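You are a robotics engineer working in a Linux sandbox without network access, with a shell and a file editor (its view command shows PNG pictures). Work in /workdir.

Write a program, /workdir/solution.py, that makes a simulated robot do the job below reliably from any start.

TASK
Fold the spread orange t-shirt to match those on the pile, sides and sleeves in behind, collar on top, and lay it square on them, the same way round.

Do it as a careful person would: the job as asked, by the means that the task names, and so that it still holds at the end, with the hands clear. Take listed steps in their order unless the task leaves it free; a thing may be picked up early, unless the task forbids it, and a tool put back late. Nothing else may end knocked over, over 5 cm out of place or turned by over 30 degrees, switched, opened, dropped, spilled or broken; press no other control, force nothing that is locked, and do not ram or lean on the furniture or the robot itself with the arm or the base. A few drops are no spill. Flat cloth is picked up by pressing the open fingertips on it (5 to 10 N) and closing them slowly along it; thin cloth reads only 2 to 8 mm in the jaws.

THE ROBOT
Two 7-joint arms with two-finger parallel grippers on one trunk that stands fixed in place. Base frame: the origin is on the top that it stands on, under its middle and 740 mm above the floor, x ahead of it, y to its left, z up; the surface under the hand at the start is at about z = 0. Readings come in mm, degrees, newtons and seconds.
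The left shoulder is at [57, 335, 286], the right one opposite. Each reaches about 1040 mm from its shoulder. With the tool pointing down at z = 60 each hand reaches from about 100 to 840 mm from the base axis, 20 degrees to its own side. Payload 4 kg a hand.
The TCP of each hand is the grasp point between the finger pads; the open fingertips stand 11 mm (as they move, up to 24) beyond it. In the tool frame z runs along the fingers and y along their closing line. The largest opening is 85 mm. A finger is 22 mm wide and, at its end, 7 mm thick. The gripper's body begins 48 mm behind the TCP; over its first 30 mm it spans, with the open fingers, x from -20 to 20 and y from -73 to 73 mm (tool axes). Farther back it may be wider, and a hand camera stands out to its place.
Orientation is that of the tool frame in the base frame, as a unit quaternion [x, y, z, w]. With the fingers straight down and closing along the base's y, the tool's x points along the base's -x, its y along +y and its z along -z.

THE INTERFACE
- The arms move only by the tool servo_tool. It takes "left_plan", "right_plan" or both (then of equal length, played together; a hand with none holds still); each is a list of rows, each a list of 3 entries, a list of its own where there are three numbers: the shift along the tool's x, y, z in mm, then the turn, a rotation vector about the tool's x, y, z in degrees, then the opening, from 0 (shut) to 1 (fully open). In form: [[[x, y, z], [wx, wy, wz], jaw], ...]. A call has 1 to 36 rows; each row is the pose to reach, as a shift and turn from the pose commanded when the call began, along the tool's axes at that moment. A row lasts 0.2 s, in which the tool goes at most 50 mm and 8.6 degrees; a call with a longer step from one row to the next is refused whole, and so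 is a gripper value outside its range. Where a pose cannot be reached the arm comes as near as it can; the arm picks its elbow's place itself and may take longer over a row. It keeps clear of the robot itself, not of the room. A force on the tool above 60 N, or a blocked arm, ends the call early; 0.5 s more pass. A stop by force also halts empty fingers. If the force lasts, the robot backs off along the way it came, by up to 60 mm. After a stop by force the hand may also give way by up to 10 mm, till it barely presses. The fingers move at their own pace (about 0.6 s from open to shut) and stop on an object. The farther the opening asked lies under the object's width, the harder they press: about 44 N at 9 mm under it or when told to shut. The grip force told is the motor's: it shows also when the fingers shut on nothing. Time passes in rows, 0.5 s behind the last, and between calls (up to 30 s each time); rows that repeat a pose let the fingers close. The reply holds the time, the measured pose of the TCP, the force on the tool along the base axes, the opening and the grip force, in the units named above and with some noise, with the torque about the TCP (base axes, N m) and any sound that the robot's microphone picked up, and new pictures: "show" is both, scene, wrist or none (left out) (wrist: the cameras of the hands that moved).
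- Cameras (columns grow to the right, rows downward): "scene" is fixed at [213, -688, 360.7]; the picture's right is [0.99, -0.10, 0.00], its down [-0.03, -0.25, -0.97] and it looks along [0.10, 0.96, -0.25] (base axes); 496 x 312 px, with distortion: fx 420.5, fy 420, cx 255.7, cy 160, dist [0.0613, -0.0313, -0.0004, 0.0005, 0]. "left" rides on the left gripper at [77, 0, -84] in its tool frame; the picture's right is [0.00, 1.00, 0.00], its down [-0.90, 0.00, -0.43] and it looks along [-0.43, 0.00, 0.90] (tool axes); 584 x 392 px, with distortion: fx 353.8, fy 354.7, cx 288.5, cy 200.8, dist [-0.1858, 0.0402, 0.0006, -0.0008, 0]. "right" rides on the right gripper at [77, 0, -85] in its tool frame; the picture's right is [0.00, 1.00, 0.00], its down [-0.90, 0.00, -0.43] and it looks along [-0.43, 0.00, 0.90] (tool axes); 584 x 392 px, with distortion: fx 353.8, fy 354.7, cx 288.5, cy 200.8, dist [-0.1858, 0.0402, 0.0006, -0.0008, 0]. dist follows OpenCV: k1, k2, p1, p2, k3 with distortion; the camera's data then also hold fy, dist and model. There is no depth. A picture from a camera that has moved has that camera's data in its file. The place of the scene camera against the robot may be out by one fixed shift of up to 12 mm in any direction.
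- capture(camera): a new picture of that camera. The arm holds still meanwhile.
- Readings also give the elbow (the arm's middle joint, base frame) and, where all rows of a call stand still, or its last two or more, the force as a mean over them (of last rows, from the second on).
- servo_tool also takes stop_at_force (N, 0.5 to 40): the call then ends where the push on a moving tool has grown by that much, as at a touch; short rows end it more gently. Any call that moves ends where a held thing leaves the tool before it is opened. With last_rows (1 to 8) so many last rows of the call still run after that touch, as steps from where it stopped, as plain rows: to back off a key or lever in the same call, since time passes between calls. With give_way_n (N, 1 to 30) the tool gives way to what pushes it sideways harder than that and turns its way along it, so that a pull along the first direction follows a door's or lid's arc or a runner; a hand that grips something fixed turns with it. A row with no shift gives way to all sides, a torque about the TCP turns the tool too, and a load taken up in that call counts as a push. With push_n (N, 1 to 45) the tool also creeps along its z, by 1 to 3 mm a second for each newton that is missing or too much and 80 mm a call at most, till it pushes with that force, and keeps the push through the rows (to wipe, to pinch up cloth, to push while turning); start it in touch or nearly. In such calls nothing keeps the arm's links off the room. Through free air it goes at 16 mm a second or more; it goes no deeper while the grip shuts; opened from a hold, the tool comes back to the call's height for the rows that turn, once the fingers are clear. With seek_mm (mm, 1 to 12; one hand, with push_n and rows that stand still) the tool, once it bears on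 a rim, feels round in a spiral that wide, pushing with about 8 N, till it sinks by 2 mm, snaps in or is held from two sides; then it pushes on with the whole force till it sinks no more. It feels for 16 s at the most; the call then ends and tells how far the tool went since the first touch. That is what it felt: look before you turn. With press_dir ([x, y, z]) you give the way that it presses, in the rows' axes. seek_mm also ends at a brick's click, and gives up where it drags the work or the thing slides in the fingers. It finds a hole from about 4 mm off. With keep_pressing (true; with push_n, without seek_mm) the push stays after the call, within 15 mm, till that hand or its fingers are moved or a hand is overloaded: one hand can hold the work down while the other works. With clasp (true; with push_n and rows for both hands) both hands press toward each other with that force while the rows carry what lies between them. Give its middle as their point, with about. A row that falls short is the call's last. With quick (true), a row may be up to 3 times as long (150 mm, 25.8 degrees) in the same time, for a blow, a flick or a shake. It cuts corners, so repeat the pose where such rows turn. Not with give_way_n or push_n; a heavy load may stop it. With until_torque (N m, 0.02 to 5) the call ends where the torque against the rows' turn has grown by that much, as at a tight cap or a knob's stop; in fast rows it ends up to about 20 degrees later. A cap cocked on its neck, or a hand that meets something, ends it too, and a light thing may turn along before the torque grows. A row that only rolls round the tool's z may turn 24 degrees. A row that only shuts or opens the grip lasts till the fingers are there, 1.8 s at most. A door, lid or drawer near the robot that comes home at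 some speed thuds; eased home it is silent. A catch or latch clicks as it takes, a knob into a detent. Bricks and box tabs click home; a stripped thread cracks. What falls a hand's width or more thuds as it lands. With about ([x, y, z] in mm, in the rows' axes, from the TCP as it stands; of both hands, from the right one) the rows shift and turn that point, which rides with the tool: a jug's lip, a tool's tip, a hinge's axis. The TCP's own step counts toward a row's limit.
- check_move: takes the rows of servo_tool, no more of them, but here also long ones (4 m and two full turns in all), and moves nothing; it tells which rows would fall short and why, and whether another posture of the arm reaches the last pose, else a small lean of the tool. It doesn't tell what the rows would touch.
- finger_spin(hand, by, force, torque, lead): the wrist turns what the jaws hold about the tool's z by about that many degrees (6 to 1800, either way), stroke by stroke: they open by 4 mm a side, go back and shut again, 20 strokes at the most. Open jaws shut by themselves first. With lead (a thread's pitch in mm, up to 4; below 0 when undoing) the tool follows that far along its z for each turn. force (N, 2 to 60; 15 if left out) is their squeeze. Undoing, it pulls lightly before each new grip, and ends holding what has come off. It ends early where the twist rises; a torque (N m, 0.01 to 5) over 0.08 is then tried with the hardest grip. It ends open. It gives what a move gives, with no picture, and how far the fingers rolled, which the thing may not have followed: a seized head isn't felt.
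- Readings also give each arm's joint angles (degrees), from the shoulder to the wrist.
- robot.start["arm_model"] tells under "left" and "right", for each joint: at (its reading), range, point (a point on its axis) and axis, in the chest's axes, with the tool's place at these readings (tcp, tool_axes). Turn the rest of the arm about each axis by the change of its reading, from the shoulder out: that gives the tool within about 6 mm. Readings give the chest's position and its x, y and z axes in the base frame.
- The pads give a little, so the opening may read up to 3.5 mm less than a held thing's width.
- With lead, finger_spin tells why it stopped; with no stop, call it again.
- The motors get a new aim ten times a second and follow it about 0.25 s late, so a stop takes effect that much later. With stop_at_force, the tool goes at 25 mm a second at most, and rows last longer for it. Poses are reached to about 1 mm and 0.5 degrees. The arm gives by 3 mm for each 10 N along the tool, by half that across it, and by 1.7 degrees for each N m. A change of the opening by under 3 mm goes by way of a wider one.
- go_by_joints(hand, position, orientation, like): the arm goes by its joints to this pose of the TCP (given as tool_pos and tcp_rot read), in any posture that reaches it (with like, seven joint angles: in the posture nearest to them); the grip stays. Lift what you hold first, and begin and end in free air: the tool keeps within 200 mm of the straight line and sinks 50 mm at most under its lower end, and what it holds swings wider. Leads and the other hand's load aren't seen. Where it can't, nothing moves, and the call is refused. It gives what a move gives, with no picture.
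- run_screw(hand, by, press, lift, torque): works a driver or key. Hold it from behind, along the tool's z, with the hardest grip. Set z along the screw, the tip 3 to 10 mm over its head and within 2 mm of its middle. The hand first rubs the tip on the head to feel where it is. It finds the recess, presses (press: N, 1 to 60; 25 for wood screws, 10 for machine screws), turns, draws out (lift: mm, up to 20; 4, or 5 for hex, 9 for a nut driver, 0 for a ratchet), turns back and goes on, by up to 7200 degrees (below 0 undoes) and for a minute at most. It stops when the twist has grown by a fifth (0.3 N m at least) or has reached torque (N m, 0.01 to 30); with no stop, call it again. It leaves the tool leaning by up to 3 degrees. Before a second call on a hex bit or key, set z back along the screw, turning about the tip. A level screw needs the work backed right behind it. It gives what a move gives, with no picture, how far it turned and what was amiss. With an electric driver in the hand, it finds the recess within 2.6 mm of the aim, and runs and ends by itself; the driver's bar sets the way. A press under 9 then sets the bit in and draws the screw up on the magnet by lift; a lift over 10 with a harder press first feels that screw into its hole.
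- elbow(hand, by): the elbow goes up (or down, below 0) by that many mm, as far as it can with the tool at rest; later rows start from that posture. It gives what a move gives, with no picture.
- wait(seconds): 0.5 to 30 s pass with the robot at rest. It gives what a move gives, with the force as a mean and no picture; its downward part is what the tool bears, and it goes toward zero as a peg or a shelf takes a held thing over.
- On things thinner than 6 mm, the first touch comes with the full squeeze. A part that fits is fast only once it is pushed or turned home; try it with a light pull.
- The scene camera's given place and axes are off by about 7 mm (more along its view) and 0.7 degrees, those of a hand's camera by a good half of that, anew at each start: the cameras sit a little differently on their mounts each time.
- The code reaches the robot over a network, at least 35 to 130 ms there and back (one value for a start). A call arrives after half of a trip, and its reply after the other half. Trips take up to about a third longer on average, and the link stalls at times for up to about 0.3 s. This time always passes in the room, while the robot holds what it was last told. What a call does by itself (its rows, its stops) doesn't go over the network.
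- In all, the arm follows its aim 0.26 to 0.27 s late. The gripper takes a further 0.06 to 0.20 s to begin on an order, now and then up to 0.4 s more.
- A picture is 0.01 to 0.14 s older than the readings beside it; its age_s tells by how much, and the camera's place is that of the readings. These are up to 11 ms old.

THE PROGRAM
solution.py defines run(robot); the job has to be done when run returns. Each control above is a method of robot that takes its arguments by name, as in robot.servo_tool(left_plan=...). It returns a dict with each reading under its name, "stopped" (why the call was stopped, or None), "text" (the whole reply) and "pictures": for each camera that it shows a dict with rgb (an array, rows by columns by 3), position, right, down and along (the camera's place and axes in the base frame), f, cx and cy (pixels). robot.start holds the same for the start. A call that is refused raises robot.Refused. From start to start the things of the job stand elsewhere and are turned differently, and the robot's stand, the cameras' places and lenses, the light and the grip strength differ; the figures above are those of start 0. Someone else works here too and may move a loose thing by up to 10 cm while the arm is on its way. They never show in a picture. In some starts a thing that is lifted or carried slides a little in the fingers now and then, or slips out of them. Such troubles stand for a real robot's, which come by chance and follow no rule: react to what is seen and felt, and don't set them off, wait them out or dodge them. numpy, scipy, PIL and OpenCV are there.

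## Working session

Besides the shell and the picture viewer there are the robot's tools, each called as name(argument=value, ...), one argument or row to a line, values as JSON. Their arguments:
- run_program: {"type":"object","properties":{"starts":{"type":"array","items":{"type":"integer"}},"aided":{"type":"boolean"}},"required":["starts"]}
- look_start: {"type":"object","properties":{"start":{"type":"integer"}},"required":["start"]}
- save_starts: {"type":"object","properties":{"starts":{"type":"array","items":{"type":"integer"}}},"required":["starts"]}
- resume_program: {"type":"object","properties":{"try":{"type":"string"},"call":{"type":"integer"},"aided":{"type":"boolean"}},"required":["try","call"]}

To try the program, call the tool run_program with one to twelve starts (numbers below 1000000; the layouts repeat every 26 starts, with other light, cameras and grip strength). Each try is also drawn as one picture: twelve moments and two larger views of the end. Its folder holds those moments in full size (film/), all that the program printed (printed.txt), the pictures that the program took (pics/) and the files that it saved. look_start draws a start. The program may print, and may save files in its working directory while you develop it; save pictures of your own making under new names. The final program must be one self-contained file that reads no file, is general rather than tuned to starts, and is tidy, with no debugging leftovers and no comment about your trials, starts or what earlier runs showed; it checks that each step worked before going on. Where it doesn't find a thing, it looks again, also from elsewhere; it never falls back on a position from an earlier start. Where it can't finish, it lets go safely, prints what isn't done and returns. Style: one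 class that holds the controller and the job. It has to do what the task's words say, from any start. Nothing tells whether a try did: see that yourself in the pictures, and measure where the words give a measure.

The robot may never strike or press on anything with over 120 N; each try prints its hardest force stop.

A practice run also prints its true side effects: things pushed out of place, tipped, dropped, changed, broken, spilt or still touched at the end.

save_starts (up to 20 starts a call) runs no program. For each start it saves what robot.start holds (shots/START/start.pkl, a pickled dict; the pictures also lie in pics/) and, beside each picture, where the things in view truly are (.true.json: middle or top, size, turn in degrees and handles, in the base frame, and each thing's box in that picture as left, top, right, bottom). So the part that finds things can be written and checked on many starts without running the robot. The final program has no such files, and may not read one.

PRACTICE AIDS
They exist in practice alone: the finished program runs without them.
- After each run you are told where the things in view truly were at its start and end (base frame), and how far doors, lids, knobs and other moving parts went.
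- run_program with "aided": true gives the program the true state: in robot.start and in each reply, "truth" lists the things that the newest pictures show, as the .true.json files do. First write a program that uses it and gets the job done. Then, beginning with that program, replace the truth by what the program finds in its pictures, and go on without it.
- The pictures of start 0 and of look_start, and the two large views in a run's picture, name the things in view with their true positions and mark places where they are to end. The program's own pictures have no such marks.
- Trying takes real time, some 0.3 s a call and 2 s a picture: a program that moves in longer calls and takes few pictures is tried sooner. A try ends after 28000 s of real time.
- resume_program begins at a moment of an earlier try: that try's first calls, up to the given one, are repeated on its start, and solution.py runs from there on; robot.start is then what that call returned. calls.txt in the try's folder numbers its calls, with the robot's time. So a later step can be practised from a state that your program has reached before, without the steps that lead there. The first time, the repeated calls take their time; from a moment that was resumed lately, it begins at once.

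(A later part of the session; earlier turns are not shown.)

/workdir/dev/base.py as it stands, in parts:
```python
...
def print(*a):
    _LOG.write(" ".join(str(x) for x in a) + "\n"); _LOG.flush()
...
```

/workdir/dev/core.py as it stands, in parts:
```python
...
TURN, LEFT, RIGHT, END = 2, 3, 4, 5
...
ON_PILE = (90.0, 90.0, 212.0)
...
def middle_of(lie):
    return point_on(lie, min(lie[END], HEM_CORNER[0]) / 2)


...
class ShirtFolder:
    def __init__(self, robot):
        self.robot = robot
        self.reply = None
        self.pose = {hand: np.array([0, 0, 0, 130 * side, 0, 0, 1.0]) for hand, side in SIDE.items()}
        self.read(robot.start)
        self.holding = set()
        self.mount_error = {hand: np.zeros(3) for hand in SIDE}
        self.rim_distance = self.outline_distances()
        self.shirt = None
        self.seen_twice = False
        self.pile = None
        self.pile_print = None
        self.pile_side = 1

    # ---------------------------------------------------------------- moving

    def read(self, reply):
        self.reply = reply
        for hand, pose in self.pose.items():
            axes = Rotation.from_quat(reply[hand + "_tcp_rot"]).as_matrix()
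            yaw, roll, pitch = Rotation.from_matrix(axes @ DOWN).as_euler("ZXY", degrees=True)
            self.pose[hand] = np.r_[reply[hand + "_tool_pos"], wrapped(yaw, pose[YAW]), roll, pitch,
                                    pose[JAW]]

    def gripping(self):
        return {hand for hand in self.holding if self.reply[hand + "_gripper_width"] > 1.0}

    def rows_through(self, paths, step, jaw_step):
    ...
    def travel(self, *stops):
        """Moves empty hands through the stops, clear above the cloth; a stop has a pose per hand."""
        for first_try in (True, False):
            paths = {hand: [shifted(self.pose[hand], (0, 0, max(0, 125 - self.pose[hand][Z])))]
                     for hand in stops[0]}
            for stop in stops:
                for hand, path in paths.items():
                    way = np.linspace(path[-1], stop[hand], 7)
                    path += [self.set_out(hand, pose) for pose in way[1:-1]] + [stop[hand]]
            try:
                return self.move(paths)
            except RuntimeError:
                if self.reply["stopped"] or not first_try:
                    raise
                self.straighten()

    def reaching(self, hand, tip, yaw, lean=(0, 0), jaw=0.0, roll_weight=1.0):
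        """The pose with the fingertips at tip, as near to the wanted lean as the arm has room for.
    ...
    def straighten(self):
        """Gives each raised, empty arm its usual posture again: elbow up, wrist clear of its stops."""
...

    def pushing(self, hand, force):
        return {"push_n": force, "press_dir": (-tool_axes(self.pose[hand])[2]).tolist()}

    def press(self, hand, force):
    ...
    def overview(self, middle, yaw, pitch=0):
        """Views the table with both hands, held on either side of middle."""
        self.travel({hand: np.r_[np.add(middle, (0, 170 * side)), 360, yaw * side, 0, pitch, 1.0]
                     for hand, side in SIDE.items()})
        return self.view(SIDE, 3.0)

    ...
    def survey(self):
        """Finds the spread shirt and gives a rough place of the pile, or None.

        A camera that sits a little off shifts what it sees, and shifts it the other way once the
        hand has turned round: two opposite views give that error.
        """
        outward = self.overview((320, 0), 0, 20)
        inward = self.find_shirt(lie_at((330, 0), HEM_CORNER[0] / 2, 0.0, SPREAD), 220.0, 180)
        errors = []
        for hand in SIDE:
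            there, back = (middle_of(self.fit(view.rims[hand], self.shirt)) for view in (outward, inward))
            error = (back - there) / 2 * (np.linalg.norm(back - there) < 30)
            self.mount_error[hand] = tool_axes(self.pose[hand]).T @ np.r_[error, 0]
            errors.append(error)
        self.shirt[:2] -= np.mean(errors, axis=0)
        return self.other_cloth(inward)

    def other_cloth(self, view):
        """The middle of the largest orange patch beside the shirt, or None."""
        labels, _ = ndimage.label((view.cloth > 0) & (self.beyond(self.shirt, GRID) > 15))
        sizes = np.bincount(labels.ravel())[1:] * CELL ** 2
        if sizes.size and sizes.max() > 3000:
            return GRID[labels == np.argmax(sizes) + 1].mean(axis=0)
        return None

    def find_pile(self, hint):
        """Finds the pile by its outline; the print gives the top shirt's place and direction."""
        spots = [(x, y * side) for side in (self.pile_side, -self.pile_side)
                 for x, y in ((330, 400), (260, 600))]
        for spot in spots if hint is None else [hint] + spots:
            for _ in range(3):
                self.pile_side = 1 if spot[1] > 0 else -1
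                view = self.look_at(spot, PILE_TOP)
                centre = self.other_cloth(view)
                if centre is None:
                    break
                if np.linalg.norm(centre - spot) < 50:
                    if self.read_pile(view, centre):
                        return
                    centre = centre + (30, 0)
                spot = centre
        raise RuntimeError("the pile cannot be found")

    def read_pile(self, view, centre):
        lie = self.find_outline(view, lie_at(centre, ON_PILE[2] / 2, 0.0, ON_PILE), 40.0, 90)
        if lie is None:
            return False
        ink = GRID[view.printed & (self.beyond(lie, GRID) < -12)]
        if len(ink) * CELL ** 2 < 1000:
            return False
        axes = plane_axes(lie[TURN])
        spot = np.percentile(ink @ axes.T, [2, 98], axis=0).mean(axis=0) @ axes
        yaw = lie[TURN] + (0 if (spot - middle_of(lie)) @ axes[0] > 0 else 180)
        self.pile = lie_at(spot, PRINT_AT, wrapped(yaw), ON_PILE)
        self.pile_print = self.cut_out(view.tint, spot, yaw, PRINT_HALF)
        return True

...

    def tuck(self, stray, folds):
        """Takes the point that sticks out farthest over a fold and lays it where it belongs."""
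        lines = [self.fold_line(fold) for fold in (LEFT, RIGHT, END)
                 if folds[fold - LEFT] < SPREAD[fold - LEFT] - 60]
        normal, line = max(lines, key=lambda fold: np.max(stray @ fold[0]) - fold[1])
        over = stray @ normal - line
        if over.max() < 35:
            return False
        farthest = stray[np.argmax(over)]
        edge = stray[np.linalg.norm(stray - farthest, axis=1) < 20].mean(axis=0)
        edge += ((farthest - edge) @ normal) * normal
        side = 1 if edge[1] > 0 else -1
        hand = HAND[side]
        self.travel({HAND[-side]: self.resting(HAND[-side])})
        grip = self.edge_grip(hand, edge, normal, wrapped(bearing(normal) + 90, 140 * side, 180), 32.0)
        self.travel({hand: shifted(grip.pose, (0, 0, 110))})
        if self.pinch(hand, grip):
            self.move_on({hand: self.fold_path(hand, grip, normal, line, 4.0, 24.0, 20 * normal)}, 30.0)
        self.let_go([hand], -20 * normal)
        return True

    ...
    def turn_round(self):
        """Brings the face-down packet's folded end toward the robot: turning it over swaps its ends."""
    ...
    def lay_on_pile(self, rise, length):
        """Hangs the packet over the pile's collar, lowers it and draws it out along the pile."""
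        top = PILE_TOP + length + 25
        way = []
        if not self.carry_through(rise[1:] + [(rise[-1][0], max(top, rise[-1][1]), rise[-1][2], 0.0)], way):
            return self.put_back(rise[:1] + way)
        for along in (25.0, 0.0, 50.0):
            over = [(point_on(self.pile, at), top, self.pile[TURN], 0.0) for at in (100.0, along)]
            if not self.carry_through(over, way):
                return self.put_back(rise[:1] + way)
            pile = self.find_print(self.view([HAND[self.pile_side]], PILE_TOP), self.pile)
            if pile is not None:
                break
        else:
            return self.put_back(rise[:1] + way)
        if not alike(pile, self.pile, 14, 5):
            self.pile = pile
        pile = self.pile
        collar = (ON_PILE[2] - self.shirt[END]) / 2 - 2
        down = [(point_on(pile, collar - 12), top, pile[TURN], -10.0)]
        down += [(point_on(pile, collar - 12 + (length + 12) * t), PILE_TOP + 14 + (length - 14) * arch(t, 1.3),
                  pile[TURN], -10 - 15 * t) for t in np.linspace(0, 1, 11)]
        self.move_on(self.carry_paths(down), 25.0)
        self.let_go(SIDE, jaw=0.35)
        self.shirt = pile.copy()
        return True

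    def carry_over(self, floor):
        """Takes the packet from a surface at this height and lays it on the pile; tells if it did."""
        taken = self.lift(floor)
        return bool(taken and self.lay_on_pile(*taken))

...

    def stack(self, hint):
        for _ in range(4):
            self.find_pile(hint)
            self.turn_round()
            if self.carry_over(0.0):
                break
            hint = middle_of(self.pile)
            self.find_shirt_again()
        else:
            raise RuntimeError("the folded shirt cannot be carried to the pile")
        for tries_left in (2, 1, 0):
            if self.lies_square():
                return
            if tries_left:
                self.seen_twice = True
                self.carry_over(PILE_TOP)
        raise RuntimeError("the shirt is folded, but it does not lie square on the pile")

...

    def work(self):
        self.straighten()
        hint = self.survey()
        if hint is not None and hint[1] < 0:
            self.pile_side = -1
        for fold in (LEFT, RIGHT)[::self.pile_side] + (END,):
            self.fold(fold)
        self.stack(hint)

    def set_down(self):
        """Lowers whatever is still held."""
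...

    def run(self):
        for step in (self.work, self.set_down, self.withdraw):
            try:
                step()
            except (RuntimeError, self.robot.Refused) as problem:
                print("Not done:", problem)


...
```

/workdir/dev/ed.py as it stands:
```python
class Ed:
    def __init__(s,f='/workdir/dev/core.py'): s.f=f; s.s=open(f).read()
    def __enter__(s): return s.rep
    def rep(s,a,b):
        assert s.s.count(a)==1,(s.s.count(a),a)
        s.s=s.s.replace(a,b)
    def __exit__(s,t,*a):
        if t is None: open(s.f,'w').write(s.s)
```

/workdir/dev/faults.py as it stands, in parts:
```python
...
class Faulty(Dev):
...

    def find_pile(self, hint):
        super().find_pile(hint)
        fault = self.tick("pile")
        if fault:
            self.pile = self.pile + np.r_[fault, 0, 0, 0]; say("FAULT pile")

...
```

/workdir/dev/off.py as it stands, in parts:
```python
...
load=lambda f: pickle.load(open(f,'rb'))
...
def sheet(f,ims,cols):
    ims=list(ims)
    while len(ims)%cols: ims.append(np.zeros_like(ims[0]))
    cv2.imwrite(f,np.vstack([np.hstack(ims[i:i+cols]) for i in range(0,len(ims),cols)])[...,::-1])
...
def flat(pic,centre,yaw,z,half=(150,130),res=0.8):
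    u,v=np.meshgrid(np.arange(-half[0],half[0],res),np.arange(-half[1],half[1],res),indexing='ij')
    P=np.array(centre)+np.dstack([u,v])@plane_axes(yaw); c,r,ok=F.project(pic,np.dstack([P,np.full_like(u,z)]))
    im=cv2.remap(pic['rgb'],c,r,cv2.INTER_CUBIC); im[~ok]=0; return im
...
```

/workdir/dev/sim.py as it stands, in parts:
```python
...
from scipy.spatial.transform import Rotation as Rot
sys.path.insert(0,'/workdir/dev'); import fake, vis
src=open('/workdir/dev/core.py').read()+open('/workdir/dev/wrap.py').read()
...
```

```bash
cd /workdir; cat > tmp/ed21.py <<'EOF'
import sys; sys.path.insert(0,'/workdir/dev')
from ed import Ed
with Ed() as rep:
    rep("collar = (ON_PILE[2] - self.shirt[END]) / 2 - 2","collar = (ON_PILE[2] - self.shirt[END]) / 2 - 5")
    rep('''        self.pile = None
        self.pile_print = None
''','''        self.pile = None
        self.pile_hint = None
        self.pile_print = None
''')
    rep('''        """Finds the spread shirt and gives a rough place of the pile, or None.
''','''        """Finds the spread shirt and, if it shows, roughly where the pile is.
''')
    rep('''        outward = self.overview((320, 0), 0, 20)
''','''        self.straighten()
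        outward = self.overview((320, 0), 0, 20)
''')
    rep('''        return self.other_cloth(inward)
''','''        self.pile_hint = self.other_cloth(inward)
        if self.pile_hint is not None and self.pile_hint[1] < 0:
            self.pile_side = -1
''')
    rep('''    def find_pile(self, hint):
''','''    def find_pile(self):
''')
    rep('''        for spot in spots if hint is None else [hint] + spots:
''','''        for spot in spots if self.pile_hint is None else [self.pile_hint] + spots:
''')
    rep('''                    if self.read_pile(view, centre):
                        return
''','''                    if self.read_pile(view, centre):
                        self.pile_hint = middle_of(self.pile)
                        return
''')
    rep('''    def read_pile(self, view, centre):
''','''    def read_pile(self, view, centre):
        """Notes how the pile lies and what its print looks like; tells if the view shows both."""
''')
    rep('''    def stack(self, hint):
        for _ in range(4):
            self.find_pile(hint)
            self.turn_round()
            if self.carry_over(0.0):
                break
            hint = middle_of(self.pile)
''','''    def stack(self):
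        """Turns the packet over onto the pile, and lays it again if it is not in line."""
        for _ in range(4):
            self.find_pile()
            self.turn_round()
            if self.carry_over(0.0):
                break
''')
    rep('''    def work(self):
        self.straighten()
        hint = self.survey()
        if hint is not None and hint[1] < 0:
            self.pile_side = -1
        for fold in (LEFT, RIGHT)[::self.pile_side] + (END,):
            self.fold(fold)
        self.stack(hint)

''','')
    rep('''    def tuck(self, stray, folds):
''','''    def fold_sides(self):
        for fold in (LEFT, RIGHT)[::self.pile_side]:
            self.fold(fold)

    def fold_hem(self):
        self.fold(END)

    def tuck(self, stray, folds):
''')
    rep('''    def run(self):
        for step in (self.work, self.set_down, self.withdraw):
            try:
                step()
            except (RuntimeError, self.robot.Refused) as problem:
                print("Not done:", problem)
''','''    def attempt(self, steps):
        """Takes the named steps in order; if one fails, prints why and which ones are left."""
        for done, step in enumerate(steps.values()):
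            try:
                step()
            except (RuntimeError, self.robot.Refused) as problem:
                print(f"Not done: {', '.join(list(steps)[done:])}. Reason: {problem}")
                return

    def run(self):
        self.attempt({"finding the shirt": self.survey,
                      "folding its sides and sleeves in": self.fold_sides,
                      "folding its hem up": self.fold_hem,
                      "laying it square on the pile": self.stack})
        self.attempt({"setting the cloth down": self.set_down})
        self.attempt({"taking the hands clear": self.withdraw})
''')
    rep('''    def pushing(self, hand, force):
''','''    def pushing(self, hand, force):
        """The options with which a call presses straight down, however the hand leans."""
''')
    rep('''    def read(self, reply):
''','''    def read(self, reply):
        """Keeps a reply and takes the hands' poses from it."""
''')
    rep('''    def gripping(self):
''','''    def gripping(self):
        """The hands that should hold cloth and still have it between their fingers."""
''')
EOF
python3 tmp/ed21.py; sed -i 's/def find_pile(self, hint):/def find_pile(self):/; s/super().find_pile(hint)/super().find_pile()/' dev/faults.py; cat dev/sim.py | head -120; grep -n "hint\|\.work\|survey\|stack(" dev/*.py | grep -v "^dev/core" | head -20; head -5 runs/016_start366/calls.txt; cat runs/016_start366/pics/120_left.json
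```

```text
"""stand-in robot that renders a flat world which follows the program's expectations; catches logic errors"""
import sys, os, pickle, numpy as np, cv2
from scipy.spatial.transform import Rotation as Rot
sys.path.insert(0,'/workdir/dev'); import fake, vis
src=open('/workdir/dev/core.py').read()+open('/workdir/dev/wrap.py').read()
os.makedirs('/tmp/fake',exist_ok=True); os.chdir('/tmp/fake'); open('log.txt','w')
G={}; exec(compile(src,'solution.py','exec'),G)
ref=vis.load('/workdir/runs/011_start235/p_over_left.pkl')
class Sim(fake.Fake):
    def servo_tool(s,**kw):
        r=super().servo_tool(**{k:v for k,v in kw.items() if k.endswith('plan')})
        for h in('left','right'): r[h+'_ft_force']=[0,0,9.]
        s.calls.append(kw); return r
    def capture(s,camera):
        p=dict(s.start['pictures'][camera]); R=Rot.from_quat(s.r[camera+'_tcp_rot']).as_matrix()
        p.update(position=s.r[camera+'_tool_pos']+R@[77,0,-85],right=R[:,1],down=R@[-.902,0,-.431],along=R@[-.431,0,.902],dist=np.zeros(5))
        c,r=np.meshgrid(np.arange(584.),np.arange(392.)); d=p['along']+((c-p['cx'])/p['f'])[...,None]*p['right']+((r-p['cy'])/p['fy'])[...,None]*p['down']
        im=np.full((392,584,3),120,np.uint8)
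        for lie,z,up in s.things():
            P=(p['position']+d*((z-p['position'][2])/np.minimum(d[...,2],-1e-3))[...,None])[...,:2]
            m=s.prog.beyond(lie,P)<0; im[m]=(175,103,58)
            if up:
                Q=(P-lie[:2])@G['plane_axes'](lie[2]).T-[105,0]; m=(np.abs(Q-[31,0])<68).all(-1)
                W=np.array([301,366])+Q@G['plane_axes'](-31); u,v,_=vis.project(ref,np.dstack([W,np.full(m.shape,42)]))
                im[m]=cv2.remap(ref['rgb'],u.astype('f4'),v.astype('f4'),1)[m]
        p['rgb']=im; return {'pictures':{camera:p}}
    def things(s):
        return [(s.pile,42,True),(s.shirt,62 if s.on else 3 if s.shirt[5]>400 else 12,s.on)]
class Prog(G['Dev']):
    def find_shirt(s,expected,*a):
        if s.shirt is not None: s.robot.shirt=expected.copy()
        return super().find_shirt(expected,*a)
    def lies_square(s):
        s.robot.shirt=s.shirt.copy(); s.robot.on=True; return super().lies_square()
PILES=[(328,427,30),(301,366,-31),(305,359,-28),(338,378,10),(311,382,-7),(248,521,33),(247,517,-10),(357,452,-23),(378,298,19),(383,459,33),(236,510,-13),(291,332,12),(271,394,11)]
def make(n,mirror=1):
    R=Sim(n); R.calls=[]; R.on=False
    t=[t for t in R.start['truth'] if t['name']=='orange t-shirt'][0]; c=np.array(t['corners'])[:,:2]; hem=c[np.argsort(c[:,0])[2:]]; hem=hem[np.argsort(hem[:,1])]
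    R.shirt=G['lie_at'](hem.mean(0)*[1,mirror],449,mirror*(G['bearing'](hem[1]-hem[0])-90),G['SPREAD']); p=PILES[n]
    R.pile=G['lie_at'](np.array(p[:2])*[1,mirror],106,p[2]*mirror,G['ON_PILE']); R.prog=Prog(R); return R
if __name__=='__main__':
    for n in map(int,sys.argv[1:]):
        R=make(abs(n),-1 if n<0 else 1); R.prog.run(); print(n,'t',R.r['t'],'calls',len(R.calls),'views',R.prog.n,np.round(R.prog.pile-R.pile,1)[:3] if R.prog.pile is not None else None)
dev/air.py:19:    def survey(self):
dev/air.py:22:    def find_pile(self, hint):
dev/air.py:23:        self.look_at(hint, PILE_TOP); self.pile = self.fake[1]
dev/air.py:28:        names = [f.function for f in inspect.stack()[1:6] if f.function not in ("move", "method")][:3]
dev/air.py:54:            d.work(); say("OK", round(time.time() - d.t0))
dev/e6.py:29:    u, v, ok = project(pic, np.dstack([X, Y, np.full_like(X, z)]))
dev/exp.py:43:    L = np.stack(np.meshgrid(g, g), -1).reshape(-1, 2) if along is None else g[:, None] * np.asarray(along)
dev/faults.py:15:        names = [f.function for f in inspect.stack()[1:3]]
dev/lean.py:11:        rows=play(paths,*a,**k); names=[f.function for f in inspect.stack()[1:6] if f.function not in('move','travel','move_on','method','p2')][:2]
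dev/lib6.py:29:    u, v, ok = project(pic, np.dstack([X, Y, np.full_like(X, z)]))
dev/off.py:31:    cv2.imwrite(f,np.vstack([np.hstack(ims[i:i+cols]) for i in range(0,len(ims),cols)])[...,::-1])
dev/off.py:38:    P=np.array(centre)+np.dstack([u,v])@plane_axes(yaw); c,r,ok=F.project(pic,np.dstack([P,np.full_like(u,z)]))
dev/sim.py:24:                W=np.array([301,366])+Q@G['plane_axes'](-31); u,v,_=vis.project(ref,np.dstack([W,np.full(m.shape,42)]))
dev/simf.py:24:                W=np.array([301,366])+Q@G['plane_axes'](-31); u,v,_=vis.project(ref,np.dstack([W,np.full(m.shape,42)]))
dev/vis.py:18:    u, v, ok = project(pic, np.dstack([X, Y, np.full_like(X, z)]))
dev/where2.py:11:        names=[f.function for f in inspect.stack()[1:6] if f.function not in('move','method','p2')][:2]
dev/wrap.py:61:for _n in ("find_outline", "find_print", "unmoved", "pinch", "tuck", "lies_square", "survey", "read_pile", "put_back", "fold", "slide", "lay_on_pile"):
1 3.6 s go_by_joints
2 7.0 s servo_tool
3 7.0 s capture
4 7.2 s capture
5 12.1 s servo_tool
{"position": [305.0, 353.7, 492.7], "right": [-0.8665, 0.4991, 0.0018], "down": [0.4991, 0.8665, 0.0049], "along": [0.0008, 0.0052, -1.0], "f": 353.8, "cx": 288.5, "cy": 200.8, "fy": 354.7, "dist": [-0.1858, 0.0402, 0.0006, -0.0008, 0], "model": "radial", "age_s": 0.04}
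```

```bash
cd /workdir; time python3 dev/sim.py 1 5 9 -3 2>&1 | tail; grep -v '^   ' /tmp/fake/log.txt | tail -3; python3 -m pyflakes dev/core.py 2>&1 | head; awk 'length>112' dev/core.py | head; grep -n -i "debug\|todo\|trial\|start [0-9]\|open(" dev/core.py
cat > tmp/fin2.py <<'EOF'
"""final stacks from the program's last picture, laid flat round the TRUE pile (given as start:x,y,turned)"""
import sys; sys.path.insert(0,'/workdir/dev')
from off import *
from PIL import Image
def pic(f):
    p={k:(np.array(v) if isinstance(v,list) else v) for k,v in json.load(open(f[:-4]+'.json')).items()}; p['rgb']=np.array(Image.open(f).convert('RGB')); return p
ims=[]; batch=sys.argv[1]
for a in sys.argv[2:]:
    n,t=a.split(':'); x,y,turn=map(float,t.split(','))
    f=sorted(glob.glob(f'/workdir/runs/{batch}_start{n}/pics/*_left.png'))[-1]; p=pic(f)
    im=flat(p,(x,y),turn-90,60,half=(140,120),res=0.96).copy()
    im=np.clip(im*(150/np.percentile(im,80)),0,255).astype('u1')
    cv2.rectangle(im,(int((120-94.5)/.96),int((140-114.5)/.96)),(int((120+94.5)/.96),int((140+114.5)/.96)),(0,255,255),1)
    cv2.putText(im,f"{n} tilt {np.degrees(np.arccos(-p['along'][2])):.0f}",(3,14),0,.5,(0,255,0)); ims.append(im)
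sheet('/workdir/tmp/o.png',ims,5 if len(ims)!=12 else 4)
EOF
```

```text
1 t 159.0 calls 71 views 13 [-1.9  2.   0. ]
5 t 157.2 calls 69 views 13 [-2.4 -0.9  0.1]
9 t 153.6 calls 68 views 13 [-2.6 -0.9  0. ]
-3 t 158.2 calls 69 views 13 [-2.4  1.3 -0.1]
FIND_PRINT -> [229.2,-358.,-10.1,90.,90.,212.]
STRAY 35.0 0
LIES_SQUARE -> True
python3.13: No module named pyflakes
real	0m27.804s
user	0m26.834s
sys	0m1.738s
```

```bash
cd /workdir; cp dev/core.py solution.py; cp dev/core.py dev/core_017.py; python3 -c "import solution; print('imports')"; rm -rf __pycache__; md5sum solution.py
```

```text
imports
a3bbd0d03eae5ad5d31323243faa265a  solution.py
```

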